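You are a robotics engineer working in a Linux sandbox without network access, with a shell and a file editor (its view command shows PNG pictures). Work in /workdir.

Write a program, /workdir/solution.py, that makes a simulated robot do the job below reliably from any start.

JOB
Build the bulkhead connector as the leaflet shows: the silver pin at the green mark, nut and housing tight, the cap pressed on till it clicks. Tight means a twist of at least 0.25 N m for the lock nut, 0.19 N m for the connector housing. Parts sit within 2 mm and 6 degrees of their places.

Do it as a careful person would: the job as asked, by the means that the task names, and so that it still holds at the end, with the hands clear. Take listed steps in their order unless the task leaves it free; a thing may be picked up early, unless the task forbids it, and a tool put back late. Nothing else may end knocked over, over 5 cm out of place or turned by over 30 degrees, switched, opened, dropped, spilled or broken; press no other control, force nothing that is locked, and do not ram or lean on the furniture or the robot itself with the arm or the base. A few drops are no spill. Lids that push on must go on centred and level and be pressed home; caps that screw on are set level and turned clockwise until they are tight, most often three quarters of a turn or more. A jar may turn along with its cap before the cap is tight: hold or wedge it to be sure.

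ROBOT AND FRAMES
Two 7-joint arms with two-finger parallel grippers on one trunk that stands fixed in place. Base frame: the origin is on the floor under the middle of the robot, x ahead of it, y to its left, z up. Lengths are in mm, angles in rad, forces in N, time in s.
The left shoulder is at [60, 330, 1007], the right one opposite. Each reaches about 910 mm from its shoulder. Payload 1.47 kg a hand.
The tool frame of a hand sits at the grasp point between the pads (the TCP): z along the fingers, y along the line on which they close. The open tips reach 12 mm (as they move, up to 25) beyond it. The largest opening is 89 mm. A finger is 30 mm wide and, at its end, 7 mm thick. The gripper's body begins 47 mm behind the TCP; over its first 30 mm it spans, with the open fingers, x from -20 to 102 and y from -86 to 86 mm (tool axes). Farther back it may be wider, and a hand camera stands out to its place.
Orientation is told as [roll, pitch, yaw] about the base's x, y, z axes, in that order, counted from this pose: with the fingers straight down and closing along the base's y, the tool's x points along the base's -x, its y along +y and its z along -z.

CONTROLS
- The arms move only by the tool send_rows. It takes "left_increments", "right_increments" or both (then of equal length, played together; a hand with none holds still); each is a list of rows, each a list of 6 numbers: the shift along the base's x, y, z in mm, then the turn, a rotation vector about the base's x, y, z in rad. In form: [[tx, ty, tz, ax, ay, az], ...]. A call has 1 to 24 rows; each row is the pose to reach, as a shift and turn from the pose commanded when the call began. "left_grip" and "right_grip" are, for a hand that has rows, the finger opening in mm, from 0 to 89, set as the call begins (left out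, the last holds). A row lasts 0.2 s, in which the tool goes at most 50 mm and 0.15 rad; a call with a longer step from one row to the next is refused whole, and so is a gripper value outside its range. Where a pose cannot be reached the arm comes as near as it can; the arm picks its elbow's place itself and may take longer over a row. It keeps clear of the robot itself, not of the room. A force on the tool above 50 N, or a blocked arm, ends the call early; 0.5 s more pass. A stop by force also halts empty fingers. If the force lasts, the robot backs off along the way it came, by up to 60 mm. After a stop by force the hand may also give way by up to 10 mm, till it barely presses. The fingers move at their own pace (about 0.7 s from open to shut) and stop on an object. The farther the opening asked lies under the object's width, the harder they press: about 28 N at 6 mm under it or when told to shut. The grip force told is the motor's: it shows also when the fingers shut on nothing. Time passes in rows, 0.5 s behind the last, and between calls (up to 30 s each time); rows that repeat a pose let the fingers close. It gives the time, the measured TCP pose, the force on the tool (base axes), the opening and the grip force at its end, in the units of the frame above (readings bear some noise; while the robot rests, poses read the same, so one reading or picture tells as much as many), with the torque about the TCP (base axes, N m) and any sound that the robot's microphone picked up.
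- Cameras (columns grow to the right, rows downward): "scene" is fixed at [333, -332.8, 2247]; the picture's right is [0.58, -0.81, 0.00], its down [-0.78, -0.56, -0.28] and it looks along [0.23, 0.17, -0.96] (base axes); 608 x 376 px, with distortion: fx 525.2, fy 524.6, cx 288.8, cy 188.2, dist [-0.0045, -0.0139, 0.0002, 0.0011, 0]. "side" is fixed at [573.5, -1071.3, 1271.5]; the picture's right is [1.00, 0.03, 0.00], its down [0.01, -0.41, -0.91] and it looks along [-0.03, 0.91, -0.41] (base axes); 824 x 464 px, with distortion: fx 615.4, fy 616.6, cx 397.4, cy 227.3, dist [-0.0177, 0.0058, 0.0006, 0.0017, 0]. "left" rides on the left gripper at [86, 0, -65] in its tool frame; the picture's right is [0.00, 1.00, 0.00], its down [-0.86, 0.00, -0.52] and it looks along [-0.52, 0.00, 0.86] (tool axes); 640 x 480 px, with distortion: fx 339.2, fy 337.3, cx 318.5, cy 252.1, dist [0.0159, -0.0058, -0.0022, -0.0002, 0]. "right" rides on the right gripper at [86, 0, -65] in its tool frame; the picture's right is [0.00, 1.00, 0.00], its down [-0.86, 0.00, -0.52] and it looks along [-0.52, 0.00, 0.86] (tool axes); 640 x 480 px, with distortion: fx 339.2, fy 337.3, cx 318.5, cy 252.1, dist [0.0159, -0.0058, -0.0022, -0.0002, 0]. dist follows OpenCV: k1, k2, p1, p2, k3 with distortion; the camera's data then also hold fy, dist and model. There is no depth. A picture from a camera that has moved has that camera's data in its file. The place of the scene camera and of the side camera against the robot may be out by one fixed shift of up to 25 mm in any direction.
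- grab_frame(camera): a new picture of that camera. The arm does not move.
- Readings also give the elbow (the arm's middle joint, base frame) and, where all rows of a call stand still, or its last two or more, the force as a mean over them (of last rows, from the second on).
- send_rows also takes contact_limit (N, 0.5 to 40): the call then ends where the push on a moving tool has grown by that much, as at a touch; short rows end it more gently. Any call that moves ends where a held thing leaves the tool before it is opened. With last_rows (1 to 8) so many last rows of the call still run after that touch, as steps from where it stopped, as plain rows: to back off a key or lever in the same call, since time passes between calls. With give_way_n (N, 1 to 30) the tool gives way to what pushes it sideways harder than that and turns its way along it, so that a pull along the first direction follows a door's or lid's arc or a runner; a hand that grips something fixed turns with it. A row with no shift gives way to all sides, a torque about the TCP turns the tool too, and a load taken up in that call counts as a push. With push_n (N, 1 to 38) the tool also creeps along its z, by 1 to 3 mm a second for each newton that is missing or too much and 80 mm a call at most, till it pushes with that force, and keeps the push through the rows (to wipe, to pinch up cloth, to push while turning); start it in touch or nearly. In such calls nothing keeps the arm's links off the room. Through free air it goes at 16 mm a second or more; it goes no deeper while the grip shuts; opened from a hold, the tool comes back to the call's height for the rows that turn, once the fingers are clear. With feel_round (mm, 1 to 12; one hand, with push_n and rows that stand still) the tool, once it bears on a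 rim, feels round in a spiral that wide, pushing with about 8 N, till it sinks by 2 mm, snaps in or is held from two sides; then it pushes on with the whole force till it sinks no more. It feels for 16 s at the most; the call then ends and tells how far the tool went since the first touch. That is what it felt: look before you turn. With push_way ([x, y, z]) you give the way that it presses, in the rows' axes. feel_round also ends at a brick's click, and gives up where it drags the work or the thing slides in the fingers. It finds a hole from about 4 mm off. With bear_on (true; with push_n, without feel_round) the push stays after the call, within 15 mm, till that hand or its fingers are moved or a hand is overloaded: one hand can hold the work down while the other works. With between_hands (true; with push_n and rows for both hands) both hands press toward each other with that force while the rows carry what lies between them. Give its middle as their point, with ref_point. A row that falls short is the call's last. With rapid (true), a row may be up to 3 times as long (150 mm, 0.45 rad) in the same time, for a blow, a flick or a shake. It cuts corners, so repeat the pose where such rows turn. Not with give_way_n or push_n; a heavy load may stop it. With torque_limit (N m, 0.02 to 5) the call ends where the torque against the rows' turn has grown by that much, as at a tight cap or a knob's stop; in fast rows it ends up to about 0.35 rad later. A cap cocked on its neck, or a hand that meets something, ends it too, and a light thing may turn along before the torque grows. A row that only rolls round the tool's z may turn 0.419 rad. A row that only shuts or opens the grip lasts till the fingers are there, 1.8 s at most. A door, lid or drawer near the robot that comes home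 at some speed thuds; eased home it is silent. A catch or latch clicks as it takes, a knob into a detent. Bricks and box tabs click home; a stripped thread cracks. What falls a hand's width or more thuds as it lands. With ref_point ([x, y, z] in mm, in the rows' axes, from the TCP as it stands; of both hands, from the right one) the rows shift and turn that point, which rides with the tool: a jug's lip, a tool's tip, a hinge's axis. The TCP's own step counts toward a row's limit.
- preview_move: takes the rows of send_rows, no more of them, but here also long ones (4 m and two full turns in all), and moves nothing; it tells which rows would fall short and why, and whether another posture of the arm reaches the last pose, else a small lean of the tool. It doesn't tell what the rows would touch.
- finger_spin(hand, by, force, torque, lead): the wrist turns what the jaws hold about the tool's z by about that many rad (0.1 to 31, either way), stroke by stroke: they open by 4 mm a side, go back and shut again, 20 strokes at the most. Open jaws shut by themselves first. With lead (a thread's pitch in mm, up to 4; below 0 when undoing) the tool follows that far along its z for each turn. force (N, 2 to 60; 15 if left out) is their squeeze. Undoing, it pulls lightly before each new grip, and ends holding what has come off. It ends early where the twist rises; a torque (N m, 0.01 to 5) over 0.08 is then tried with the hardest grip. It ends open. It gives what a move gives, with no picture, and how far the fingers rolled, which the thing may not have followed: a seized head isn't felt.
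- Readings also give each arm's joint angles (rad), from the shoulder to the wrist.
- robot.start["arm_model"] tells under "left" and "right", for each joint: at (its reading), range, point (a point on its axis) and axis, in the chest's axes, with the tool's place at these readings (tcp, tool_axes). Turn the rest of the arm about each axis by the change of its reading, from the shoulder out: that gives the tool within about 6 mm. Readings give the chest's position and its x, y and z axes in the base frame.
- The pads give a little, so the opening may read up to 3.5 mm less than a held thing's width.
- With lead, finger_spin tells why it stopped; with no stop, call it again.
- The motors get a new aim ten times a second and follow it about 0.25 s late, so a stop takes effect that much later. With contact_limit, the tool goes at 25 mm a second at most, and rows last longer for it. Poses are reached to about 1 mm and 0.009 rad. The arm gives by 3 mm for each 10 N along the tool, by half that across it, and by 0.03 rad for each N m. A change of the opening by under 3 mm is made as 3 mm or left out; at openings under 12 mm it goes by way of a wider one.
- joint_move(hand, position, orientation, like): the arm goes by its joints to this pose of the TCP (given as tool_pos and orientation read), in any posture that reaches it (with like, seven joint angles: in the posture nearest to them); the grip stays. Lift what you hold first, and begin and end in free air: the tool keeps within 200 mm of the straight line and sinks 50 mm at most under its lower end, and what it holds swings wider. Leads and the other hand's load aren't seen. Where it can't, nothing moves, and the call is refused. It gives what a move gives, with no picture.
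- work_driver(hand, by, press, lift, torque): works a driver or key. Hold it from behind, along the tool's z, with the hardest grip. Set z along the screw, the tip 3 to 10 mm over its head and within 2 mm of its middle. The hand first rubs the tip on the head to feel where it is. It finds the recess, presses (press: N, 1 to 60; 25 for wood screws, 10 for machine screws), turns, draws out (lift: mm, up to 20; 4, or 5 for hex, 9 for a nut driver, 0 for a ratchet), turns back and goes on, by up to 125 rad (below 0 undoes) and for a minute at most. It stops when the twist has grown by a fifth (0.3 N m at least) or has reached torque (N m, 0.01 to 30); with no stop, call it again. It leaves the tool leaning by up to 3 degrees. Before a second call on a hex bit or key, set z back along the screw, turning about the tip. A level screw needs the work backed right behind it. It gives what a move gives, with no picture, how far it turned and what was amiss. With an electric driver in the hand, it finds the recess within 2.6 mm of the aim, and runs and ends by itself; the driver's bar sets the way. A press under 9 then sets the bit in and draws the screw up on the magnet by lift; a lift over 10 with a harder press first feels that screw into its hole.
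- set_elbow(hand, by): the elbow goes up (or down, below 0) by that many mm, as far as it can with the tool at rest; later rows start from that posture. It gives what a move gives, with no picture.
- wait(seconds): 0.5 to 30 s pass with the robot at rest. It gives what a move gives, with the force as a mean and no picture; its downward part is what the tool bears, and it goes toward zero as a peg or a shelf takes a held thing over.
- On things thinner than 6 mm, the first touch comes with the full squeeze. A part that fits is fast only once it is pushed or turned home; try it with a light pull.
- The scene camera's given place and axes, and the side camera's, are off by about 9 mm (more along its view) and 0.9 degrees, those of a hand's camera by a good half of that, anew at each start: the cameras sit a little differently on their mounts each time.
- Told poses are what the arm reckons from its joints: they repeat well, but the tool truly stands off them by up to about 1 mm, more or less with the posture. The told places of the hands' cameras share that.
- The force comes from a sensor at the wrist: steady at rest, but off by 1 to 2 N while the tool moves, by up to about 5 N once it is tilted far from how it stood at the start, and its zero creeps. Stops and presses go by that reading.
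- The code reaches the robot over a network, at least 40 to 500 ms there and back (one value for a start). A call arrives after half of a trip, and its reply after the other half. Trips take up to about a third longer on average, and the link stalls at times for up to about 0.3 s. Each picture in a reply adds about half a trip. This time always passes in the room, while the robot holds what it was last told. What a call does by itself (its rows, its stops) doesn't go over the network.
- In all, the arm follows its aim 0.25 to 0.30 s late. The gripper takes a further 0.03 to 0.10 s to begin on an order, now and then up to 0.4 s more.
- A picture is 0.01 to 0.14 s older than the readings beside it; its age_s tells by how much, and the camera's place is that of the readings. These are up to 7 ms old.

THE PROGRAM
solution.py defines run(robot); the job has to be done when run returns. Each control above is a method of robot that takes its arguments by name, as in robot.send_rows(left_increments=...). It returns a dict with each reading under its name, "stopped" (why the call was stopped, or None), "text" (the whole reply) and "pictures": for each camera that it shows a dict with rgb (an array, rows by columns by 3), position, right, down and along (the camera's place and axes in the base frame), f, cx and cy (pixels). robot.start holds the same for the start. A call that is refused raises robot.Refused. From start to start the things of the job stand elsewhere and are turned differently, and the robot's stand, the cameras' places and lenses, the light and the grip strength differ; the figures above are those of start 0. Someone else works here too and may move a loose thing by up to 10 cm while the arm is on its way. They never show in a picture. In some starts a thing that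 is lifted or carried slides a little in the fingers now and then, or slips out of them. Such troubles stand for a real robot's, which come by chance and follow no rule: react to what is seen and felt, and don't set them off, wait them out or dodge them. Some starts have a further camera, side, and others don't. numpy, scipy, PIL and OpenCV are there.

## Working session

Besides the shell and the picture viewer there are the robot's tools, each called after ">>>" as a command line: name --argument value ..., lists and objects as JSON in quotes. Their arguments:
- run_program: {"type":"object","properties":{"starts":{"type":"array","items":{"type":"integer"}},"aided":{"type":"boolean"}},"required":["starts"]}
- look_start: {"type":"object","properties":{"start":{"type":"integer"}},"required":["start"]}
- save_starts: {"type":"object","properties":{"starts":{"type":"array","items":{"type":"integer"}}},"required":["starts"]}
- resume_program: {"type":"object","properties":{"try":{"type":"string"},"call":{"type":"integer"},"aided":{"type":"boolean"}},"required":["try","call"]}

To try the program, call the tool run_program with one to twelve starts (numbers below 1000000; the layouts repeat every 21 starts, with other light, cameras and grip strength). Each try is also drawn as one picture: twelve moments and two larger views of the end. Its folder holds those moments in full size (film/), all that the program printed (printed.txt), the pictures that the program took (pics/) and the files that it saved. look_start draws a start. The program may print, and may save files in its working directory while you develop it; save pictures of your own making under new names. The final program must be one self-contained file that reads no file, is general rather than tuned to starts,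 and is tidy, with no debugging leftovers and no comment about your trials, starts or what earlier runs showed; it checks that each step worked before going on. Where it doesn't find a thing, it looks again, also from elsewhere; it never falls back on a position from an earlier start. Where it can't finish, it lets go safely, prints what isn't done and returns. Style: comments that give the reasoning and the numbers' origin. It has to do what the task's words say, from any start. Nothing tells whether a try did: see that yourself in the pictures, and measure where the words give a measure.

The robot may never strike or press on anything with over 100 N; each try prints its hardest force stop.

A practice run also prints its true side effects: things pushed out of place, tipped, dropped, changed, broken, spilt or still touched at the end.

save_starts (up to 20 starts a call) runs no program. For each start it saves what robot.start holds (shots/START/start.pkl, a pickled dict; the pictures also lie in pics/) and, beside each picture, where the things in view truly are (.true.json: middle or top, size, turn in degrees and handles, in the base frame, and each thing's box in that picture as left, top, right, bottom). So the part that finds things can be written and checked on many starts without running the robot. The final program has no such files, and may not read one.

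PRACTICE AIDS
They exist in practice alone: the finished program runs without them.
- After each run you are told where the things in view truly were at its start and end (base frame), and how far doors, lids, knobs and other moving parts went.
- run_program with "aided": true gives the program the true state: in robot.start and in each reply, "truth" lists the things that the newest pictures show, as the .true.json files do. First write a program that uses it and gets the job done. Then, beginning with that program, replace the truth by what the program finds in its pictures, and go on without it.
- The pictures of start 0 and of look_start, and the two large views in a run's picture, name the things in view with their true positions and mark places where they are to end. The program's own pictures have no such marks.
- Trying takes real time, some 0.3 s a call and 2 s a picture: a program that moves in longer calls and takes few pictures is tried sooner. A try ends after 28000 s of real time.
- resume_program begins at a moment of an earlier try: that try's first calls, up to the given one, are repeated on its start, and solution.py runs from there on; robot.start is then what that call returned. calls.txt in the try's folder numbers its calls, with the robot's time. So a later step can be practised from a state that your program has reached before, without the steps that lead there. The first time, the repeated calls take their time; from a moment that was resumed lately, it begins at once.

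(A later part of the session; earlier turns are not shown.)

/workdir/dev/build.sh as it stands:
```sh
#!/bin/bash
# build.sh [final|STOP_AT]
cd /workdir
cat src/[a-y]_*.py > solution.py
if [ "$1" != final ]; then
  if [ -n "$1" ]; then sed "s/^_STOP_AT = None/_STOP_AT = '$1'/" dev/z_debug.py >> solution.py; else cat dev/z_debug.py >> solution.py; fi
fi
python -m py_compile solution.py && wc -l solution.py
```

```bash
cd /workdir; for s in 113 114 117 118; do echo == $s; grep -E "SEEK|^ take |PRINT|^X" runs/046_start$s/log.txt | tail -n +2 | sed 's/dyaw 0.0//; s/yaw [-0-9.]* //; s/trust True//'| cut -c1-170; done
```

```text
== 113
 take silver pin right h5 lean 19 -> h-2 lean 19 gap 7 [ 685.3 -185.   744.5] tilt 0.0 to [664.5 -10.9 780. ] cost 0.3 spare 164 108
PRINT FORCED silver pin 0.2; looking again
  SEEK silver pin  True fallen True [ 816.8 -163.5  746. ] tilt 88.0 axis h100 err [0.5 0.3 3.5]  truetilt 88 cpu 4
 take silver pin right h100 lean 21 -> h-60 lean 19 gap 23 [ 816.8 -163.5  746. ] tilt 88.0 to [ 558.8 -263.2  743.7] cost 19.4 spare -1 238
PRINT the fingers did not close on the silver pin; looking again
  SEEK silver pin trust False True fallen True [ 812.2 -173.2  745.7] tilt 86.9 axis h87 err [ 0.6 -5.9  4. ]  truetilt 88 cpu 3
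 take silver pin right h87 lean 22 -> h-60 lean 19 gap 23 [ 812.2 -173.2  745.7] tilt 86.9 to [ 558.8 -263.2  744.2] cost 9.3 spare -1 238
PRINT the fingers did not close on the silver pin; looking again
  SEEK silver pin trust False True fallen True [ 794.1 -158.3  744.4] tilt 89.1 axis h49 err [ 1.  -0.2  1.1]  truetilt 88 cpu 3
 take silver pin right h49 lean 20 -> h-60 lean 19 gap 14 [ 794.1 -158.3  744.4] tilt 89.1 to [ 558.8 -263.2  743.9] cost 5.2 spare 20 241
  SEEK silver pin  True fallen True [ 559.2 -264.4  742.9] tilt 87.3 axis h-59 err [ 0.3 -1.6  0.8]  truetilt 88 cpu 4
 take silver pin right h121 lean 35 -> h-97 lean -52 gap 11 [ 559.2 -264.4  742.9] tilt 87.3 to [ 685.2 -184.9  744. ] cost 13.5 spare -1 120
  SEEK silver pin  True fallen False [ 685.1 -184.7  744. ] tilt 0.0 axis h0 err [ 1.1  1.3 -0.5]  truetilt 2 cpu 0
 take silver pin right h-15 lean 19 -> h-2 lean 19 gap 7 [ 685.1 -184.7  744. ] tilt 0.0 to [664.5 -10.9 780. ] cost 1.0 spare 154 108
X 0 silver pin calls 150 view 54
 take gold pin right h5 lean 19 -> h28 lean 19 gap 7 [ 645.4 -148.9  744.5] tilt 0.0 to [653.   -4.9 780. ] cost 0.1 spare 192 127
PRINT FORCED gold pin 0.3; looking again
  SEEK gold pin  True fallen True [ 652.8 -107.8  742.9] tilt 87.8 axis h7 err [0.5 0.3 0.4]  truetilt 88 cpu 4
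 take gold pin right h7 lean 8 -> h-90 lean 6 gap 7 [ 652.8 -107.8  742.9] tilt 87.8 to [ 580.  -259.   743.3] cost 2.0 spare 55 204
  SEEK gold pin  True fallen True [ 580.3 -259.1  743.3] tilt 89.0 axis h-90 err [-0.6 -1.1  0. ]  truetilt 88 cpu 4
 take gold pin right h90 lean 30 -> h127 lean -59 gap 7 [ 580.3 -259.1  743.3] tilt 89.0 to [ 645.1 -149.   744. ] cost 4.5 spare 188 145
  SEEK gold pin  True fallen False [ 645.4 -149.1  744. ] tilt 0.0 axis h0 err [ 0.4 -0.1  0. ]  truetilt 0 cpu 0
 take gold pin left h-45 lean 19 -> h-62 lean 19 gap 7 [ 645.4 -149.1  744. ] tilt 0.0 to [653.   -4.9 780. ] cost 0.3 spare 50 108
X 5 gold pin calls 107 view 77
 take gold pin right h15 lean 19 -> h58 lean 19 gap 7 [ 685.4 -149.   744.5] tilt 0.0 to [654.1   8.3 780. ] cost 0.2 spare 156 109
PRINT FORCED gold pin 0.7; looking again
  SEEK gold pin  False fallen False None   cpu 2
X 4 None calls 31 view 87
X   truth [(array([ 41.9, -55.5,  24. ]), 88, -95.0)]
PRINT Stopped: done. Not done: gasket, lock nut, lower insert, pins, seal disc, upper insert, housing, coding ring, cap.
== 114
 take silver pin right h5 lean 19 -> h1 lean 19 gap 7 [ 685.2 -234.7  744.5] tilt 0.0 to [664.5 -62.  780. ] cost 0.2 spare 174 135
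PRINT FORCED silver pin 0.7; looking again
  SEEK silver pin  True fallen True [ 669.2 -130.8  743.1] tilt 88.6 axis h-171 err [-0.7  0.5  0.1]  truetilt 88 cpu 4
 take silver pin right h9 lean 5 -> h90 lean 6 gap 7 [ 669.2 -130.8  743.1] tilt 88.6 to [ 660.  -357.5  744.3] cost 2.4 spare 176 111
  SEEK silver pin  True fallen True [ 659.1 -357.2  743.8] tilt 88.4 axis h-89 err [-0.4  0.3  0.9]  truetilt 88 cpu 4
 take silver pin right h91 lean 50 -> h84 lean -38 gap 7 [ 659.1 -357.2  743.8] tilt 88.4 to [ 685.1 -234.6  744. ] cost 14.8 spare 43 22
  SEEK silver pin  True fallen False [ 685.3 -234.6  744. ] tilt 0.0 axis h0 err [ 0.3  0.4 -0.5]  truetilt 0 cpu 0
 take silver pin right h-15 lean 19 -> h1 lean 19 gap 7 [ 685.3 -234.6  744. ] tilt 0.0 to [664.5 -62.  780. ] cost 0.8 spare 167 135
X 0 silver pin calls 103 view 41
 take gold pin right h15 lean 19 -> h31 lean 19 gap 7 [ 685.2 -198.7  744.5] tilt 0.0 to [653.7 -56.1 780. ] cost 0.0 spare 168 149
PRINT FORCED gold pin 0.8; looking again
  SEEK gold pin  True fallen True [ 743.6 -182.2  742.5] tilt 88.1 axis h32 err [-0.5  0.4 -0.1]  truetilt 88 cpu 4
 take gold pin right h32 lean 21 -> h-90 lean 19 gap 7 [ 743.6 -182.2  742.5] tilt 88.1 to [ 580.  -334.   744.2] cost 2.3 spare 32 205
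  SEEK gold pin  True fallen True [ 579.7 -333.9  744. ] tilt 90.1 axis h-90 err [-0.2  0.1 -0. ]  truetilt 88 cpu 4
 take gold pin right h90 lean 38 -> h122 lean -52 gap 7 [ 579.7 -333.9  744. ] tilt 90.1 to [ 685.3 -198.7  744. ] cost 9.5 spare 151 124
  SEEK gold pin  True fallen False [ 685.  -198.8  744. ] tilt 0.0 axis h0 err [0.  0.2 0. ]  truetilt 0 cpu 0
 take gold pin right h-5 lean 19 -> h31 lean 19 gap 7 [ 685.  -198.8  744. ] tilt 0.0 to [653.7 -56.1 780. ] cost 0.1 spare 164 149
X 5 gold pin calls 101 view 64
 take gold pin right h-5 lean 19 -> h61 lean 19 gap 7 [ 645.2 -198.8  744.5] tilt 0.0 to [653.5 -43.7 780. ] cost 0.4 spare 203 128
PRINT FORCED gold pin 1.0; looking again
  SEEK gold pin  False fallen False None   cpu 2
X 4 gold pin calls 25 view 72
 take gold pin right h-5 lean 19 -> h1 lean 19 gap 7 [ 645.2 -234.8  744.5] tilt 0.0 to [664.1 -37.6 780. ] cost 0.2 spare 211 124
PRINT FORCED gold pin 0.5; looking again
  SEEK gold pin  True fallen True [ 660.5 -140.3  742.2] tilt 87.4 axis h18 err [-0.5  0.   0. ]  truetilt 88 cpu 4
X 3 there is no clear way to take the gold pin calls 34 view 82
X   truth [(array([ 35.6, -78.1,   4. ]), 88, -73.0)]
PRINT Stopped: done. Not done: gasket, lock nut, lower insert, pins, seal disc, upper insert, housing, coding ring, cap.
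== 117
  SEEK lower insert  True fallen False [ 581.2 -249.9  740. ] tilt 0.0 axis h29 err [-0.1  0.1  0.5] dyaw 0.5 truetilt 0 cpu 0
 take lower insert right h68 lean 19 -> h-35 lean 19 gap 7 [ 581.2 -249.9  740. ] tilt 0.0 to [664.8   1.1 768. ] cost 1.6 spare 235 68
 take silver pin right h5 lean 19 -> h-0 lean 19 gap 7 [ 685.3 -184.2  744.6] tilt 0.0 to [663.4 -11.8 780. ] cost 0.3 spare 164 111
PRINT FORCED silver pin 0.9; looking again
  SEEK silver pin  True fallen True [757.7  -4.5 745.7] tilt 91.1 axis h-96 err [0.5 0.2 0.9]  truetilt 88 cpu 4
X 0 there is no clear way to take the silver pin calls 33 view 30
X   truth [(array([ 89.1, -46.9,   4. ]), 88, -13.0)]
PRINT Stopped: done. Not done: gasket, lock nut, lower insert, pins, seal disc, upper insert, housing, coding ring, cap.
== 118
 take silver pin right h5 lean 19 -> h-1 lean 19 gap 7 [ 685.8 -234.8  744.5] tilt 0.0 to [664.4 -62.4 780. ] cost 0.2 spare 174 134
PRINT FORCED silver pin 1.0; looking again
  SEEK silver pin  False fallen False None   cpu 2
X 0 silver pin calls 25 view 26
 take gold pin right h-5 lean 19 -> h28 lean 19 gap 7 [ 645.8 -198.8  744.5] tilt 0.0 to [653.5 -55.6 780. ] cost 0.1 spare 202 150
PRINT FORCED gold pin 0.8; looking again
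  SEEK gold pin  True fallen True [ 722.8 -141.7  742.4] tilt 88.5 axis h40 err [ 1.  -0.2 -0.5]  truetilt 88 cpu 4
X 5 there is no clear way to take the gold pin calls 30 view 36
X   truth [(array([ 88.1, -65.5,   4. ]), 88, 131.0)]
PRINT Stopped: done. Not done: gasket, lock nut, lower insert, pins, seal disc, upper insert, housing, coding ring, cap.
```

```bash
cd /workdir; for d in runs/0*; do if [ -f $d/log.txt ] && ! grep -q "FORCED\|^X\|DROP" $d/log.txt; then grep -H -iE "PRINT.*(slip|left the|pin)" $d/log.txt | cut -c6-140; fi; done; echo; grep -l "STEP cap" runs/*/log.txt | wc -l;  grep -l "STEP pins" runs/*/log.txt | wc -l
```

```text
021_start3/log.txt:PRINT Stopped: the gasket does not sit in its place. Not done: gasket, lock nut, lower insert, pins, seal disc, uppe
023_start3/log.txt:PRINT the seal disc slipped out of the fingers; looking again
023_start3/log.txt:PRINT the cap slipped out of the fingers; looking again
024_start6/log.txt:PRINT Stopped: the right camera does not show the fixture clearly. Not done: finding the parts, gasket, lock nut, lo
024_start7/log.txt:PRINT the lower insert slipped out of the fingers; looking again
024_start7/log.txt:PRINT Stopped: the lower insert is lost. Not done: lower insert, pins, seal disc, upper insert, housing, coding ring
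025_start11/log.txt:PRINT the lock nut slipped out of the fingers; looking again
025_start11/log.txt:PRINT Stopped: the lock nut has jammed on its thread. Not done: lock nut, lower insert, pins, seal disc, upper inse
025_start13/log.txt:PRINT Stopped: the lower insert is nowhere to be seen. Not done: finding the parts, gasket, lock nut, lower insert,
025_start6/log.txt:PRINT Stopped: the gasket does not lie flat on the flange. Not done: gasket, lock nut, lower insert, pins, seal disc
026_start15/log.txt:PRINT the gasket slipped out of the fingers; looking again
026_start15/log.txt:PRINT Stopped: there is no clear way to take the gasket. Not done: gasket, lock nut, lower insert, pins, seal disc,
026_start17/log.txt:PRINT Stopped: it found no way there; nothing moved. Not done: lower insert, pins, seal disc, upper insert, housing
026_start19/log.txt:PRINT the gasket slipped out of the fingers; looking again
026_start19/log.txt:PRINT Stopped: the gasket could not be fitted. Not done: gasket, lock nut, lower insert, pins, seal disc, upper ins
026_start20/log.txt:PRINT the gasket slipped out of the fingers; looking again
026_start20/log.txt:PRINT Stopped: the gasket could not be fitted. Not done: gasket, lock nut, lower insert, pins, seal disc, upper ins
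026_start6/log.txt:PRINT the gasket slipped out of the fingers; looking again
026_start6/log.txt:PRINT the lower insert slipped out of the fingers; looking again
026_start6/log.txt:PRINT Stopped: the lower insert is lost. Not done: lower insert, pins, seal disc, upper insert, housing, coding ring
027_start15/log.txt:PRINT Stopped: debug stop. Not done: lock nut, lower insert, pins, seal disc, upper insert, housing, coding ring, c
027_start19/log.txt:PRINT Stopped: debug stop. Not done: lock nut, lower insert, pins, seal disc, upper insert, housing, coding ring, c
027_start20/log.txt:PRINT the gasket slipped out of the fingers; looking again
027_start20/log.txt:PRINT Stopped: the gasket could not be fitted. Not done: gasket, lock nut, lower insert, pins, seal disc, upper ins
037_start36/log.txt:PRINT the lock nut slipped out of the fingers; looking again
037_start36/log.txt:PRINT Stopped: there is no clear way to take the lock nut. Not done: lock nut, lower insert, pins, seal disc, upper
037_start40/log.txt:PRINT the gold pin slipped out of the fingers; looking again
037_start41/log.txt:PRINT Stopped: there is no clear way to take the lower insert. Not done: lower insert, pins, seal disc, upper inser
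037_start53/log.txt:PRINT the gasket slipped out of the fingers; looking again
037_start53/log.txt:PRINT Stopped: there is no clear way to take the gasket. Not done: gasket, lock nut, lower insert, pins, seal disc,
038_start36/log.txt:PRINT the lock nut slipped out of the fingers; looking again
038_start36/log.txt:PRINT Stopped: debug stop. Not done: pins, seal disc, upper insert, housing, coding ring, cap.
038_start41/log.txt:PRINT Stopped: debug stop. Not done: pins, seal disc, upper insert, housing, coding ring, cap.
038_start53/log.txt:PRINT Stopped: debug stop. Not done: pins, seal disc, upper insert, housing, coding ring, cap.
042_start100/log.txt:PRINT Stopped: a gold pin is not in its hole. Not done: pins, seal disc, upper insert, housing, coding ring, cap.
042_start101/log.txt:PRINT the lock nut slipped out of the fingers; looking again
042_start104/log.txt:PRINT Stopped: there is no clear way to take the lower insert. Not done: lower insert, pins, seal disc, upper inse
042_start105/log.txt:PRINT the lock nut slipped out of the fingers; looking again
042_start105/log.txt:PRINT the gold pin slipped out of the fingers; looking again
042_start105/log.txt:PRINT the fingers did not close on the gold pin; looking again
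042_start105/log.txt:PRINT the gold pin slipped out of the fingers; looking again
042_start105/log.txt:PRINT the gold pin slipped out of the fingers; looking again
042_start105/log.txt:PRINT the fingers did not close on the gold pin; looking again
042_start105/log.txt:PRINT the fingers did not close on the gold pin; looking again
042_start105/log.txt:PRINT the fingers did not close on the gold pin; looking again
042_start105/log.txt:PRINT the fingers did not close on the gold pin; looking again
042_start105/log.txt:PRINT the fingers did not close on the gold pin; looking again
042_start105/log.txt:PRINT the fingers did not close on the gold pin; looking again
042_start105/log.txt:PRINT the fingers did not close on the gold pin; looking again
042_start105/log.txt:PRINT Stopped: the gold pin could not be fitted. Not done: pins, seal disc, upper insert, housing, coding ring, ca
042_start111/log.txt:PRINT the lock nut slipped out of the fingers; looking again

28
36
```

```bash
cd /workdir; dev/build.sh; cp -r src old/src_047
```

```text
1815 solution.py
```

>>> run_program --starts '[120,121,122,123,124,125,126,127,128,129,130,131]' --aided true

```text
start 120: the program ran to its end; ended at 988 s after 392 calls; force stops 0; side effects: none; picture: runs/047_start120/film.png
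truly, at the start (base frame, mm): flange gasket middle [667.0, 221.0, 756.0], turned -96.0 degrees; lower insert middle [547.0, 290.0, 755.0], turned -18.0 degrees; earth pin middle [685.0, -135.0, 787.0], turned -90.0 degrees; contact pin middle [685.0, -171.0, 785.0], turned -90.0 degrees; contact pin middle [645.0, -99.0, 785.0], turned -90.0 degrees; contact pin middle [645.0, -135.0, 785.0], turned -90.0 degrees; contact pin middle [645.0, -171.0, 785.0], turned -90.0 degrees; contact pin middle [685.0, -99.0, 785.0], turned -90.0 degrees; seal disc middle [763.0, 41.0, 744.0], turned -123.0 degrees; upper insert middle [554.0, 79.0, 747.0], turned -143.0 degrees; coding ring middle [790.0, -223.0, 745.0], turned -21.0 degrees; lock nut middle [630.0, 419.0, 745.0], turned 115.0 degrees; connector housing middle [760.0, -51.0, 770.0], turned -64.0 degrees; dust cap middle [616.0, -282.0, 747.0], turned -117.0 degrees
truly, at the end (base frame, mm): flange gasket middle [665.0, 50.0, 766.0], turned -102.0 degrees; lower insert middle [667.0, 50.0, 779.0], turned -90.0 degrees; earth pin middle [666.0, 38.0, 790.0], turned -90.0 degrees; contact pin middle [676.0, 57.0, 788.0], turned -60.0 degrees; contact pin middle [655.0, 44.0, 788.0], turned -58.0 degrees; contact pin middle [665.0, 63.0, 788.0], turned -45.0 degrees; contact pin middle [676.0, 44.0, 788.0], turned -43.0 degrees; contact pin middle [654.0, 56.0, 788.0], turned -90.0 degrees; seal disc middle [666.0, 50.0, 800.0], turned -90.0 degrees; upper insert middle [665.0, 51.0, 811.0], turned -150.0 degrees; coding ring middle [665.0, 50.0, 819.0], turned 7.0 degrees; lock nut middle [665.0, 50.0, 772.0], turned 108.0 degrees; connector housing middle [665.0, 50.0, 808.0], turned -49.0 degrees; dust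 cap middle [665.0, 50.0, 835.0], turned -130.0 degrees; harness clip middle [1029.0, -495.0, 752.0], turned -20.0 degrees

start 121: the program ran to its end; ended at 736 s after 309 calls; force stops 0; side effects: none; picture: runs/047_start121/film.png
truly, at the start (base frame, mm): flange gasket middle [665.0, 170.0, 756.0], turned -90.0 degrees; lower insert middle [562.0, 338.0, 755.0], turned 175.0 degrees; earth pin middle [685.0, -185.0, 787.0], turned -90.0 degrees; contact pin middle [685.0, -221.0, 785.0], turned -90.0 degrees; contact pin middle [645.0, -149.0, 785.0], turned -90.0 degrees; contact pin middle [645.0, -185.0, 785.0], turned -90.0 degrees; contact pin middle [645.0, -221.0, 785.0], turned -90.0 degrees; contact pin middle [685.0, -149.0, 785.0], turned -90.0 degrees; seal disc middle [759.0, 208.0, 744.0], turned -157.0 degrees; upper insert middle [737.0, 80.0, 747.0], turned 156.0 degrees; coding ring middle [566.0, -228.0, 745.0], turned -157.0 degrees; lock nut middle [681.0, 298.0, 745.0], turned 82.0 degrees; connector housing middle [746.0, -89.0, 770.0], turned -175.0 degrees; dust cap middle [781.0, -271.0, 747.0], turned 61.0 degrees; connector shell middle [665.0, 0.0, 763.0], turned -90.0 degrees
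truly, at the end (base frame, mm): flange gasket middle [665.0, 1.0, 766.0], turned -89.0 degrees; lower insert middle [666.0, 0.0, 779.0], turned -92.0 degrees; earth pin middle [665.0, -13.0, 790.0], turned -92.0 degrees; contact pin middle [675.0, -6.0, 788.0], turned -32.0 degrees; contact pin middle [655.0, 7.0, 788.0], turned -78.0 degrees; contact pin middle [666.0, 12.0, 788.0], turned -92.0 degrees; contact pin middle [676.0, 6.0, 788.0], turned -92.0 degrees; contact pin middle [654.0, -6.0, 788.0], turned -74.0 degrees; seal disc middle [759.0, 208.0, 744.0], turned -158.0 degrees; upper insert middle [737.0, 80.0, 747.0], turned 156.0 degrees; coding ring middle [566.0, -228.0, 745.0], turned -157.0 degrees; lock nut middle [665.0, 0.0, 772.0], turned 21.0 degrees; connector housing middle [746.0, -89.0, 770.0], turned -175.0 degrees; dust cap middle [781.0, -271.0, 747.0], turned 61.0 degrees; harness clip middle [1029.0, -546.0, 752.0], turned -20.0 degrees
Stopped: the seal disc does not sit in its place. Not done: seal disc, upper insert, housing, coding ring, cap.

start 122: the program ran to its end; ended at 1013 s after 441 calls; force stops 0; side effects: none; picture: runs/047_start122/film.png
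truly, at the start (base frame, mm): flange gasket middle [665.0, 170.0, 756.0], turned -90.0 degrees; lower insert middle [558.0, 227.0, 755.0], turned 96.0 degrees; earth pin middle [685.0, -185.0, 787.0], turned -90.0 degrees; contact pin middle [685.0, -221.0, 785.0], turned -90.0 degrees; contact pin middle [645.0, -149.0, 785.0], turned -90.0 degrees; contact pin middle [645.0, -185.0, 785.0], turned -90.0 degrees; contact pin middle [645.0, -221.0, 785.0], turned -90.0 degrees; contact pin middle [685.0, -149.0, 785.0], turned -90.0 degrees; seal disc middle [572.0, -60.0, 744.0], turned -118.0 degrees; upper insert middle [753.0, 183.0, 747.0], turned 18.0 degrees; coding ring middle [871.0, -284.0, 745.0], turned 154.0 degrees; lock nut middle [577.0, 135.0, 745.0], turned -153.0 degrees; connector housing middle [784.0, -29.0, 770.0], turned -103.0 degrees; dust cap middle [731.0, -416.0, 747.0], turned -109.0 degrees; connector shell middle [665.0, 0.0, 763.0], turned -90.0 degrees
truly, at the end (base frame, mm): flange gasket middle [664.0, 0.0, 766.0], turned -161.0 degrees; lower insert middle [667.0, 0.0, 779.0], turned -93.0 degrees; earth pin middle [665.0, -12.0, 790.0], turned -93.0 degrees; contact pin middle [676.0, -6.0, 788.0], turned -33.0 degrees; contact pin middle [655.0, 7.0, 788.0], turned -85.0 degrees; contact pin middle [666.0, 13.0, 788.0], turned -93.0 degrees; contact pin middle [677.0, 6.0, 788.0], turned -93.0 degrees; contact pin middle [654.0, -5.0, 788.0], turned -71.0 degrees; seal disc middle [665.0, 0.0, 800.0], turned -153.0 degrees; upper insert middle [665.0, 1.0, 811.0], turned 27.0 degrees; coding ring middle [665.0, 0.0, 819.0], turned -143.0 degrees; lock nut middle [665.0, 0.0, 772.0], turned -176.0 degrees; connector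 housing middle [665.0, 0.0, 808.0], turned -59.0 degrees; dust cap middle [665.0, 0.0, 836.0], turned -77.0 degrees

start 123: the program ran to its end; ended at 913 s after 389 calls; force stops 0; side effects: none; picture: runs/047_start123/film.png
truly, at the start (base frame, mm): flange gasket middle [665.0, 170.0, 756.0], turned -90.0 degrees; lower insert middle [553.0, -73.0, 755.0], turned 76.0 degrees; earth pin middle [685.0, -185.0, 787.0], turned -90.0 degrees; contact pin middle [685.0, -221.0, 785.0], turned -90.0 degrees; contact pin middle [645.0, -149.0, 785.0], turned -90.0 degrees; contact pin middle [645.0, -185.0, 785.0], turned -90.0 degrees; contact pin middle [645.0, -221.0, 785.0], turned -90.0 degrees; contact pin middle [685.0, -149.0, 785.0], turned -90.0 degrees; seal disc middle [595.0, 286.0, 744.0], turned 72.0 degrees; upper insert middle [753.0, 155.0, 747.0], turned -1.0 degrees; coding ring middle [836.0, -324.0, 745.0], turned 28.0 degrees; lock nut middle [675.0, 279.0, 745.0], turned -119.0 degrees; connector housing middle [828.0, 84.0, 770.0], turned 34.0 degrees; dust cap middle [767.0, -219.0, 747.0], turned -120.0 degrees
truly, at the end (base frame, mm): flange gasket middle [665.0, 0.0, 766.0], turned -90.0 degrees; lower insert middle [666.0, 0.0, 779.0], turned -90.0 degrees; earth pin middle [665.0, -12.0, 790.0], turned -90.0 degrees; contact pin middle [676.0, -6.0, 788.0], turned -24.0 degrees; contact pin middle [654.0, 7.0, 788.0], turned -74.0 degrees; contact pin middle [665.0, 13.0, 788.0], turned -88.0 degrees; contact pin middle [676.0, 6.0, 788.0], turned -98.0 degrees; contact pin middle [654.0, -6.0, 788.0], turned -70.0 degrees; seal disc middle [665.0, 0.0, 800.0], turned 30.0 degrees; upper insert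 middle [665.0, 0.0, 811.0], turned -31.0 degrees; coding ring middle [665.0, 0.0, 819.0], turned 52.0 degrees; lock nut middle [665.0, 0.0, 772.0], turned -180.0 degrees; connector housing middle [665.0, 0.0, 808.0], turned 68.0 degrees; dust cap middle [665.0, 0.0, 835.0], turned -95.0 degrees

start 124: the program ran to its end; ended at 1006 s after 438 calls; force stops 0; side effects: none; picture: runs/047_start124/film.png
truly, at the start (base frame, mm): flange gasket middle [665.0, 270.0, 756.0], turned -90.0 degrees; lower insert middle [802.0, 274.0, 755.0], turned -130.0 degrees; earth pin middle [685.0, -85.0, 787.0], turned -90.0 degrees; contact pin middle [685.0, -121.0, 785.0], turned -90.0 degrees; contact pin middle [645.0, -49.0, 785.0], turned -90.0 degrees; contact pin middle [645.0, -85.0, 785.0], turned -90.0 degrees; contact pin middle [645.0, -121.0, 785.0], turned -90.0 degrees; contact pin middle [685.0, -49.0, 785.0], turned -90.0 degrees; seal disc middle [723.0, 396.0, 744.0], turned 143.0 degrees; upper insert middle [566.0, 265.0, 747.0], turned -149.0 degrees; coding ring middle [577.0, 36.0, 745.0], turned -8.0 degrees; lock nut middle [611.0, 399.0, 745.0], turned 77.0 degrees; connector housing middle [804.0, 20.0, 770.0], turned -73.0 degrees; dust cap middle [830.0, -136.0, 747.0], turned 7.0 degrees; connector shell middle [665.0, 100.0, 763.0], turned -90.0 degrees
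truly, at the end (base frame, mm): flange gasket middle [666.0, 100.0, 766.0], turned -90.0 degrees; lower insert middle [666.0, 100.0, 779.0], turned -89.0 degrees; earth pin middle [665.0, 87.0, 790.0], turned -89.0 degrees; contact pin middle [676.0, 94.0, 788.0], turned -47.0 degrees; contact pin middle [655.0, 106.0, 788.0], turned -73.0 degrees; contact pin middle [665.0, 112.0, 788.0], turned -45.0 degrees; contact pin middle [676.0, 106.0, 788.0], turned -75.0 degrees; contact pin middle [655.0, 93.0, 788.0], turned -89.0 degrees; seal disc middle [665.0, 100.0, 800.0], turned 90.0 degrees; upper insert middle [666.0, 100.0, 811.0], turned 150.0 degrees; coding ring middle [665.0, 100.0, 819.0], turned 6.0 degrees; lock nut middle [665.0, 100.0, 772.0], turned 2.0 degrees; connector housing middle [665.0, 100.0, 808.0], turned -101.0 degrees; dust cap middle [666.0, 100.0, 836.0], turned 28.0 degrees; connector shell middle [665.0, 100.0, 763.0], turned -90.0 degrees
the seal disc slipped out of the fingers; looking again
the seal disc slipped out of the fingers; looking again
the coding ring is not where it was; looking again

start 125: the program ran to its end; ended at 1005 s after 410 calls; force stops 0; side effects: none; picture: runs/047_start125/film.png
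truly, at the start (base frame, mm): flange gasket middle [665.0, 70.0, 756.0], turned -90.0 degrees; lower insert middle [894.0, 84.0, 755.0], turned -4.0 degrees; earth pin middle [685.0, -285.0, 787.0], turned -90.0 degrees; contact pin middle [685.0, -321.0, 785.0], turned -90.0 degrees; contact pin middle [645.0, -249.0, 785.0], turned -90.0 degrees; contact pin middle [645.0, -285.0, 785.0], turned -90.0 degrees; contact pin middle [645.0, -321.0, 785.0], turned -90.0 degrees; contact pin middle [685.0, -249.0, 785.0], turned -90.0 degrees; seal disc middle [790.0, -43.0, 744.0], turned 123.0 degrees; upper insert middle [748.0, 260.0, 747.0], turned -128.0 degrees; coding ring middle [567.0, -203.0, 745.0], turned 12.0 degrees; lock nut middle [590.0, 171.0, 745.0], turned 28.0 degrees; connector housing middle [783.0, -229.0, 770.0], turned -66.0 degrees; dust cap middle [729.0, -392.0, 747.0], turned -49.0 degrees; connector shell middle [665.0, -100.0, 763.0], turned -90.0 degrees
truly, at the end (base frame, mm): flange gasket middle [665.0, -100.0, 766.0], turned -103.0 degrees; lower insert middle [666.0, -100.0, 779.0], turned -91.0 degrees; earth pin middle [664.0, -112.0, 790.0], turned -91.0 degrees; contact pin middle [676.0, -94.0, 788.0], turned -60.0 degrees; contact pin middle [654.0, -106.0, 788.0], turned -61.0 degrees; contact pin middle [665.0, -87.0, 788.0], turned -60.0 degrees; contact pin middle [675.0, -106.0, 788.0], turned -43.0 degrees; contact pin middle [654.0, -93.0, 788.0], turned -29.0 degrees; seal disc middle [665.0, -100.0, 800.0], turned 149.0 degrees; upper insert middle [665.0, -100.0, 811.0], turned -152.0 degrees; coding ring middle [665.0, -100.0, 819.0], turned 67.0 degrees; lock nut middle [665.0, -100.0, 772.0], turned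 -4.0 degrees; connector housing middle [665.0, -100.0, 808.0], turned -43.0 degrees; dust cap middle [665.0, -100.0, 835.0], turned -23.0 degrees; connector leaflet middle [966.0, -218.0, 873.0], turned -90.0 degrees; connector shell middle [665.0, -100.0, 763.0], turned -91.0 degrees
the lower insert is not where it was; looking again

start 126: the program ran to its end; ended at 977 s after 411 calls; force stops 0; side effects: none; picture: runs/047_start126/film.png
truly, at the start (base frame, mm): flange gasket middle [665.0, 170.0, 756.0], turned -90.0 degrees; lower insert middle [575.0, -86.0, 755.0], turned -26.0 degrees; earth pin middle [685.0, -185.0, 787.0], turned -90.0 degrees; contact pin middle [685.0, -221.0, 785.0], turned -90.0 degrees; contact pin middle [645.0, -149.0, 785.0], turned -90.0 degrees; contact pin middle [645.0, -185.0, 785.0], turned -90.0 degrees; contact pin middle [645.0, -221.0, 785.0], turned -90.0 degrees; contact pin middle [685.0, -149.0, 785.0], turned -90.0 degrees; seal disc middle [792.0, 49.0, 744.0], turned -162.0 degrees; upper insert middle [577.0, 45.0, 747.0], turned 46.0 degrees; coding ring middle [763.0, -415.0, 745.0], turned -46.0 degrees; lock nut middle [762.0, 369.0, 745.0], turned 20.0 degrees; connector housing middle [805.0, -127.0, 770.0], turned -54.0 degrees; dust cap middle [731.0, -304.0, 747.0], turned 42.0 degrees; connector shell middle [665.0, 0.0, 763.0], turned -90.0 degrees
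truly, at the end (base frame, mm): flange gasket middle [666.0, 0.0, 766.0], turned -93.0 degrees; lower insert middle [667.0, 1.0, 779.0], turned -91.0 degrees; earth pin middle [665.0, -12.0, 790.0], turned -91.0 degrees; contact pin middle [676.0, -6.0, 788.0], turned -30.0 degrees; contact pin middle [654.0, 7.0, 788.0], turned -76.0 degrees; contact pin middle [665.0, 13.0, 788.0], turned -91.0 degrees; contact pin middle [676.0, 6.0, 788.0], turned -90.0 degrees; contact pin middle [654.0, -5.0, 788.0], turned -81.0 degrees; seal disc middle [665.0, 1.0, 800.0], turned -152.0 degrees; upper insert middle [665.0, 0.0, 811.0], turned 89.0 degrees; coding ring middle [665.0, 1.0, 819.0], turned -2.0 degrees; lock nut middle [665.0, 0.0, 772.0], turned -21.0 degrees; connector housing middle [665.0, 0.0, 808.0], turned 9.0 degrees; dust cap middle [665.0, 0.0, 836.0], turned 65.0 degrees
the coding ring is not where it was; looking again

start 127: the program ran to its end; ended at 1012 s after 396 calls; force stops 0; side effects: none; picture: runs/047_start127/film.png
truly, at the start (base frame, mm): flange gasket middle [665.0, 170.0, 756.0], turned -90.0 degrees; lower insert middle [779.0, -164.0, 755.0], turned -126.0 degrees; earth pin middle [685.0, -185.0, 787.0], turned -90.0 degrees; contact pin middle [685.0, -221.0, 785.0], turned -90.0 degrees; contact pin middle [645.0, -149.0, 785.0], turned -90.0 degrees; contact pin middle [645.0, -185.0, 785.0], turned -90.0 degrees; contact pin middle [645.0, -221.0, 785.0], turned -90.0 degrees; contact pin middle [685.0, -149.0, 785.0], turned -90.0 degrees; seal disc middle [760.0, 288.0, 744.0], turned 100.0 degrees; upper insert middle [550.0, 59.0, 747.0], turned -60.0 degrees; coding ring middle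 [548.0, -125.0, 745.0], turned -133.0 degrees; lock nut middle [633.0, 273.0, 745.0], turned -5.0 degrees; connector housing middle [844.0, -8.0, 770.0], turned -171.0 degrees; dust cap middle [676.0, -301.0, 747.0], turned -96.0 degrees; connector shell middle [665.0, 0.0, 763.0], turned -90.0 degrees
truly, at the end (base frame, mm): flange gasket middle [665.0, 1.0, 766.0], turned -91.0 degrees; lower insert middle [666.0, 0.0, 779.0], turned -91.0 degrees; earth pin middle [664.0, -13.0, 790.0], turned -91.0 degrees; contact pin middle [676.0, 6.0, 788.0], turned -62.0 degrees; contact pin middle [654.0, -6.0, 788.0], turned -60.0 degrees; contact pin middle [665.0, 12.0, 788.0], turned -91.0 degrees; contact pin middle [675.0, -6.0, 788.0], turned -62.0 degrees; contact pin middle [654.0, 6.0, 788.0], turned -36.0 degrees; seal disc middle [665.0, 0.0, 800.0], turned 89.0 degrees; upper insert middle [665.0, 0.0, 811.0], turned -91.0 degrees; coding ring middle [665.0, 0.0, 819.0], turned -117.0 degrees; lock nut middle [665.0, 0.0, 772.0], turned 5.0 degrees; connector housing middle [665.0, 0.0, 808.0], turned -109.0 degrees; dust cap middle [665.0, 0.0, 836.0], turned -102.0 degrees

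start 128: the program ran to its end; ended at 906 s after 396 calls; force stops 0; side effects: none; picture: runs/047_start128/film.png
truly, at the start (base frame, mm): flange gasket middle [665.0, 170.0, 756.0], turned -90.0 degrees; lower insert middle [661.0, 269.0, 755.0], turned -149.0 degrees; earth pin middle [685.0, -185.0, 787.0], turned -90.0 degrees; contact pin middle [685.0, -221.0, 785.0], turned -90.0 degrees; contact pin middle [645.0, -149.0, 785.0], turned -90.0 degrees; contact pin middle [645.0, -185.0, 785.0], turned -90.0 degrees; contact pin middle [645.0, -221.0, 785.0], turned -90.0 degrees; contact pin middle [685.0, -149.0, 785.0], turned -90.0 degrees; seal disc middle [747.0, 210.0, 744.0], turned 74.0 degrees; upper insert middle [579.0, 253.0, 747.0], turned -136.0 degrees; coding ring middle [798.0, -296.0, 745.0], turned 86.0 degrees; lock nut middle [552.0, 137.0, 745.0], turned 102.0 degrees; connector housing middle [780.0, -156.0, 770.0], turned 58.0 degrees; dust cap middle [569.0, -272.0, 747.0], turned 55.0 degrees
truly, at the end (base frame, mm): flange gasket middle [665.0, 1.0, 766.0], turned -92.0 degrees; lower insert middle [666.0, 0.0, 779.0], turned -92.0 degrees; earth pin middle [665.0, -12.0, 790.0], turned -96.0 degrees; contact pin middle [676.0, -6.0, 788.0], turned -31.0 degrees; contact pin middle [654.0, 7.0, 788.0], turned -77.0 degrees; contact pin middle [665.0, 13.0, 788.0], turned -93.0 degrees; contact pin middle [676.0, 6.0, 788.0], turned -102.0 degrees; contact pin middle [654.0, -6.0, 788.0], turned -72.0 degrees; seal disc middle [665.0, 0.0, 800.0], turned 29.0 degrees; upper insert middle [665.0, 0.0, 811.0], turned 149.0 degrees; coding ring middle [665.0, 1.0, 819.0], turned 110.0 degrees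; lock nut middle [665.0, 0.0, 772.0], turned 79.0 degrees; connector housing middle [665.0, 0.0, 808.0], turned 82.0 degrees; dust cap middle [665.0, 0.0, 835.0], turned 29.0 degrees
the upper insert is not where it was; looking again

start 129: the program ran to its end; ended at 975 s after 406 calls; force stops 0; side effects: none; picture: runs/047_start129/film.png
truly, at the start (base frame, mm): flange gasket middle [665.0, 170.0, 756.0], turned -90.0 degrees; lower insert middle [718.0, 298.0, 755.0], turned 21.0 degrees; earth pin middle [685.0, -185.0, 787.0], turned -90.0 degrees; contact pin middle [685.0, -221.0, 785.0], turned -90.0 degrees; contact pin middle [645.0, -149.0, 785.0], turned -90.0 degrees; contact pin middle [645.0, -185.0, 785.0], turned -90.0 degrees; contact pin middle [645.0, -221.0, 785.0], turned -90.0 degrees; contact pin middle [685.0, -149.0, 785.0], turned -90.0 degrees; seal disc middle [564.0, 43.0, 744.0], turned 153.0 degrees; upper insert middle [707.0, 96.0, 747.0], turned -152.0 degrees; coding ring middle [799.0, -182.0, 745.0], turned -84.0 degrees; lock nut middle [562.0, 253.0, 745.0], turned -35.0 degrees; connector housing middle [807.0, 20.0, 770.0], turned -111.0 degrees; dust cap middle [694.0, -354.0, 747.0], turned -5.0 degrees; connector shell middle [665.0, 0.0, 763.0], turned -90.0 degrees
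truly, at the end (base frame, mm): flange gasket middle [665.0, 0.0, 766.0], turned -89.0 degrees; lower insert middle [666.0, 0.0, 779.0], turned -91.0 degrees; earth pin middle [665.0, -12.0, 790.0], turned -95.0 degrees; contact pin middle [676.0, 6.0, 788.0], turned -54.0 degrees; contact pin middle [654.0, -6.0, 788.0], turned -61.0 degrees; contact pin middle [665.0, 13.0, 788.0], turned -98.0 degrees; contact pin middle [676.0, -6.0, 788.0], turned -61.0 degrees; contact pin middle [654.0, 7.0, 788.0], turned -47.0 degrees; seal disc middle [665.0, 0.0, 800.0], turned 149.0 degrees; upper insert middle [665.0, 0.0, 811.0], turned -91.0 degrees; coding ring middle [665.0, 0.0, 819.0], turned -71.0 degrees; lock nut middle [665.0, 0.0, 772.0], turned -16.0 degrees; connector housing middle [665.0, 0.0, 808.0], turned -147.0 degrees; dust cap middle [665.0, 0.0, 835.0], turned 48.0 degrees
the lower insert is not where it was; looking again

start 130: the program ran to its end; ended at 928 s after 407 calls; force stops 0; side effects: none; picture: runs/047_start130/film.png
truly, at the start (base frame, mm): flange gasket middle [660.0, 171.0, 756.0], turned -89.0 degrees; lower insert middle [773.0, 36.0, 755.0], turned 72.0 degrees; earth pin middle [685.0, -185.0, 787.0], turned -90.0 degrees; contact pin middle [685.0, -221.0, 785.0], turned -90.0 degrees; contact pin middle [645.0, -149.0, 785.0], turned -90.0 degrees; contact pin middle [645.0, -185.0, 785.0], turned -90.0 degrees; contact pin middle [645.0, -221.0, 785.0], turned -90.0 degrees; contact pin middle [685.0, -149.0, 785.0], turned -90.0 degrees; seal disc middle [593.0, 364.0, 744.0], turned -142.0 degrees; upper insert middle [770.0, 236.0, 747.0], turned 140.0 degrees; coding ring middle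 [565.0, -120.0, 745.0], turned 17.0 degrees; lock nut middle [574.0, 174.0, 745.0], turned -61.0 degrees; connector housing middle [775.0, -174.0, 770.0], turned 172.0 degrees; dust cap middle [610.0, -408.0, 747.0], turned -126.0 degrees; connector shell middle [665.0, 0.0, 763.0], turned -90.0 degrees
truly, at the end (base frame, mm): flange gasket middle [665.0, 0.0, 766.0], turned -92.0 degrees; lower insert middle [667.0, 0.0, 779.0], turned -91.0 degrees; earth pin middle [665.0, -12.0, 790.0], turned -90.0 degrees; contact pin middle [676.0, 6.0, 788.0], turned -61.0 degrees; contact pin middle [655.0, -6.0, 788.0], turned -61.0 degrees; contact pin middle [666.0, 13.0, 788.0], turned -91.0 degrees; contact pin middle [676.0, -7.0, 788.0], turned -63.0 degrees; contact pin middle [655.0, 6.0, 788.0], turned -48.0 degrees; seal disc middle [665.0, 0.0, 800.0], turned -151.0 degrees; upper insert middle [665.0, -1.0, 811.0], turned 89.0 degrees; coding ring middle [666.0, 0.0, 819.0], turned 34.0 degrees; lock nut middle [665.0, 0.0, 772.0], turned -75.0 degrees; connector housing middle [665.0, 0.0, 808.0], turned -168.0 degrees; dust cap middle [665.0, 0.0, 835.0], turned -133.0 degrees

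start 131: the program ran to its end; ended at 931 s after 410 calls; force stops 0; side effects: none; picture: runs/047_start131/film.png
truly, at the start (base frame, mm): flange gasket middle [665.0, 270.0, 756.0], turned -90.0 degrees; lower insert middle [835.0, 66.0, 755.0], turned 175.0 degrees; earth pin middle [685.0, -85.0, 787.0], turned -90.0 degrees; contact pin middle [685.0, -121.0, 785.0], turned -90.0 degrees; contact pin middle [645.0, -49.0, 785.0], turned -90.0 degrees; contact pin middle [645.0, -85.0, 785.0], turned -90.0 degrees; contact pin middle [645.0, -121.0, 785.0], turned -90.0 degrees; contact pin middle [685.0, -49.0, 785.0], turned -90.0 degrees; seal disc middle [561.0, 158.0, 744.0], turned -150.0 degrees; upper insert middle [766.0, 373.0, 747.0], turned -109.0 degrees; coding ring middle [750.0, 116.0, 745.0], turned 75.0 degrees; lock nut middle [655.0, 402.0, 745.0], turned -131.0 degrees; connector housing middle [779.0, -28.0, 770.0], turned -64.0 degrees; dust cap middle [794.0, -124.0, 747.0], turned 71.0 degrees; connector shell middle [665.0, 100.0, 763.0], turned -90.0 degrees
truly, at the end (base frame, mm): flange gasket middle [665.0, 100.0, 766.0], turned -87.0 degrees; lower insert middle [666.0, 100.0, 779.0], turned -90.0 degrees; earth pin middle [665.0, 88.0, 790.0], turned -89.0 degrees; contact pin middle [675.0, 107.0, 788.0], turned -70.0 degrees; contact pin middle [654.0, 94.0, 788.0], turned -61.0 degrees; contact pin middle [665.0, 113.0, 788.0], turned -46.0 degrees; contact pin middle [676.0, 94.0, 788.0], turned -89.0 degrees; contact pin middle [654.0, 107.0, 788.0], turned -91.0 degrees; seal disc middle [665.0, 100.0, 800.0], turned -149.0 degrees; upper insert middle [665.0, 100.0, 811.0], turned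 -149.0 degrees; coding ring middle [665.0, 100.0, 819.0], turned 68.0 degrees; lock nut middle [665.0, 100.0, 772.0], turned -133.0 degrees; connector housing middle [665.0, 100.0, 808.0], turned -45.0 degrees; dust cap middle [665.0, 100.0, 835.0], turned 92.0 degrees; connector shell middle [665.0, 100.0, 763.0], turned -91.0 degrees
```

```bash
cd /workdir; sed -n '/STEP seal/,$p' runs/047_start121/log.txt | cut -c1-220 | head -60; grep -A30 "STEP seal" runs/047_start124/log.txt | cut -c1-200 | head -40
```

```text
STEP seal call 264 cpu 23
 take seal disc left h-23 lean 19 -> h-14 lean 19 gap 7 [759.6 208.  740. ] yaw 22.4 tilt 0.0 to [663.2  -0.3 795. ] cost 0.1 spare 89 111
  look v043_seal_take call 268
  resight [758.5 207.5 740. ] yaw 21.8 tilt 0.0 [0.85] err [-0.5 -0.5  0.5] dyaw -1.2 truetilt 0
    l lower t639 n5 [758.2 208.1 768.7] e [ 0.7  0.1 -0.1] h-23 F [ 0.6  0.5 -0.7] Mz -0.04 w 55.6 0.1 
    l grip t641 n1 [758.2 208.  769.2] e [ 0.  -0.1  0.5] h-23 F [ 0.6  0.6 -0.3] Mz -0.05 w 37.6 3.5 
    l glide t642 n9 [757.4 208.4 801. ] e [ -0.8   0.4 -72.2] h-23 F [ 0.6  0.6 -0.9] Mz -0.04 w 38.8 0.1 ['stopped in row 4 (left hand): the held thing left the tool; the commanded pose is now the measured one']
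  unwind None left [650.4 469.9 980. ] [-0.265, 0.328, 0.023, 1.627, 0.04, 1.021, -0.262] 
  look v044_seal_insert call 276
  inhand seal disc moved [0. 0. 0.] [0. 0. 0.] [0.0, 0.04] | before err [ -96.3 -208.2  104.7] dyaw 9.0 truetilt 0 | after err [ -96.3 -208.2  104.7] dyaw 9.0 truetilt 0
  anchor [664.8   0.1 740. ] yaw -0.2 tilt 0.0 | shell [-0.8  0.2  0. ] yaw 0.1 tilt 0.0 [([665.0, 0.0], -90.0)] [1.0, 1.0]
    l lower t662 n34 [662.6   0.9 822.4] e [-0.4  0.4 -0.3] h-14 F [ 1.   0.2 -0.6] Mz -0.02 w 38.8 0.1 
    l grip t663 n1 [662.7   0.9 822.5] e [0.1 0.  0.1] h-14 F [ 1.   0.2 -0.4] Mz -0.02 w 50.8 0.0 
  look v045_seal_look_at call 285
  anchor [664.6  -0.  740. ] yaw 0.2 tilt 0.0 | shell [-0.9  0.5  0. ] yaw -0.2 tilt 0.0 [([665.0, 0.0], -90.0)] [1.0, 0.8]
  inspect seal disc want 55 None [0.1] err [ -95.8 -207.7   55.5] dyaw 8.6 truetilt 0
    r lower t682 n25 [664.3   0.7 826. ] e [ 0.6  0.3 -0.2] h29 F [-0.1  1.  -0.1] Mz -0.01 w 35.5 0.0 
    r press t685 n8 [665.2   1.5 819.2] e [ 0.9  0.8 -6.8] h29 F [-3.3 -1.   9.6] Mz 0.0 w 36.0 1.6 
    r glide t687 n7 [663.6   0.7 865.4] e [-1.6 -0.8 -8.8] h29 F [-0.4  0.7 -0.5] Mz -0.02 w 41.1 0.0 
  press seal disc (10, 0) above -9.0
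  look v046_seal_look_at call 292
  anchor [664.6  -0.3 740. ] yaw 0.2 tilt 0.0 | shell [-0.7  0.6  0. ] yaw -0.3 tilt 0.0 [([665.0, 0.0], -90.0)] [1.0, 0.95]
  inspect seal disc want 55 None [0.09] err [ -95.7 -207.9   55.5] dyaw 8.5 truetilt 0
    r lower t701 n24 [663.6  -0.3 826.3] e [-0.3 -0.6  0.1] h119 F [ 0.   0.7 -0.2] Mz -0.01 w 35.2 0.0 
    r press t703 n8 [664.6   0.2 819.2] e [ 1.   0.5 -7.1] h118 F [-2.  -0.4  9.6] Mz -0.03 w 36.0 1.9 
    r glide t705 n7 [663.8  -0.1 865.9] e [-0.8 -0.3 -8.3] h118 F [-0.2  0.8 -0.4] Mz -0.01 w 40.8 0.0 
  press seal disc (10, 90) above -9.0
  look v047_seal_look_at call 301
  anchor [664.4  -0.1 740. ] yaw 0.1 tilt 0.0 | shell [-0.9  0.6  0. ] yaw -0.5 tilt 0.0 [([665.0, 0.0], -90.0)] [1.0, 0.9]
  inspect seal disc want 55 None [0.08] err [ -96.  -207.7   55.5] dyaw 8.3 truetilt 0
    r lower t721 n24 [663.7   0.6 826.5] e [0.2 0.1 0.3] h74 F [-0.1  0.9 -0.2] Mz -0.01 w 36.0 0.1 
    r press t724 n8 [665.4   1.7 818.8] e [ 1.7  1.1 -7.7] h74 F [-1.6 -0.3 10.2] Mz 0.01 w 36.0 1.5 
    r glide t726 n7 [663.5   0.8 865.3] e [-1.9 -0.9 -8.5] h74 F [ 0.   0.8 -0.4] Mz -0.01 w 40.8 0.1 
  press seal disc (10, 45) above -9.4
  look v048_seal_look_at call 308
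  anchor [664.5  -0.2 740. ] yaw 0.1 tilt 0.0 | shell [-0.5  0.6  0. ] yaw -0.5 tilt 0.0 [([665.0, 0.0], -90.0)] [1.0, 0.8]
  inspect seal disc want 55 None [0.13] err [ -95.6 -207.8   55.5] dyaw 8.3 truetilt 0
PRINT Stopped: the seal disc does not sit in its place. Not done: seal disc, upper insert, housing, coding ring, cap.
END call 310 cpu 24
STEP seal call 256 cpu 22
 take seal disc left h18 lean 19 -> h-34 lean 19 gap 7 [724.3 396.5 740. ] yaw 22.6 tilt 0.0 to [664.5  99.6 795. ] cost 0.1 spare 132 152
  look v044_seal_take call 260
  resight [722.8 395.5 740. ] yaw 22.9 tilt 0.0 [0.93] err [-0.2 -0.5  0.5] dyaw -0.1 truetilt 0
    l lower t601 n5 [721.1 394.9 767.9] e [-0.6 -0.3 -0.9] h18 F [ 0.2  0.5 -0.5] Mz 0.01 w 55.6 0.0 
    l grip t603 n1 [721.2 395.2 768.1] e [0.1 0.3 0.2] h18 F [-0.6  0.5  0.5] Mz -0.01 w 39.2 0.0 
    l glide t604 n9 [720.8 395.2 792.9] e [ -0.4   0.  -79.2] h18 F [-0.1  0.6 -0.5] Mz -0.01 w 36.8 0.1 ['stopped in row 3 (left hand): the held thing left the tool; the commanded pose is now the mea
PRINT the seal disc slipped out of the fingers; looking again
  look v045_seal_look_at call 267
  SEEK seal disc trust True True fallen False [724.3 396.  740. ] yaw 24.7 tilt 0.0 axis h135 err [1.3 0.  0.5] dyaw 1.7 truetilt 0 cpu 0
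 take seal disc left h-10 lean 19 -> h-4 lean 19 gap 7 [724.3 396.  740. ] yaw 24.7 tilt 0.0 to [664.5  99.6 795. ] cost 0.1 spare 130 151
  look v046_seal_take call 269
  resight [723.1 395.8 740. ] yaw 23.0 tilt 0.0 [0.94] err [ 0.1 -0.2  0.5] dyaw -0.0 truetilt 0
    l lower t615 n5 [721.6 396.4 768.9] e [-0.3  0.4  0.1] h-12 F [ 0.   0.7 -0.2] Mz 0.0 w 55.6 0.1 
    l grip t616 n1 [721.7 396.7 769.2] e [0.1 0.3 0.3] h-12 F [-0.2  0.6  0.2] Mz 0.01 w 38.0 8.7 
    l glide t618 n9 [721.8 396.6 798.3] e [  0.1  -0.1 -74.9] h-12 F [ 0.1  0.7 -0.5] Mz -0.01 w 37.6 0.1 ['stopped in row 3 (left hand): the held thing left the tool; the commanded pose is now the me
PRINT the seal disc slipped out of the fingers; looking again
  look v047_seal_look_at call 276
  look v048_seal_seek_fallen call 278
  look v049_seal_seek_fallen call 280
  look v050_seal_seek_fallen call 283
  look v051_seal_seek_fallen call 285
  find_fallen 0.91 4 [724.4 397.1 744.4] tilt 179
  look v052_seal_look_at call 289
  look v053_seal_look_at call 291
  look v054_seal_look_at call 293
  look v055_seal_look_at call 296
  find_fallen 5.27 8 [723.1 396.4 745.1] tilt 2
  SEEK seal disc trust False True fallen False [723.6 396.2 740. ] yaw -37.7 tilt 0.0 axis h5 err [ 0.6 -0.8  0.5] dyaw 0.3 truetilt 0 cpu 8
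 take seal disc left h37 lean 19 -> h-14 lean 19 gap 7 [723.6 396.2 740. ] yaw -37.7 tilt 0.0 to [664.5  99.6 795. ] cost 0.2 spare 122 154
  look v056_seal_take call 298
```

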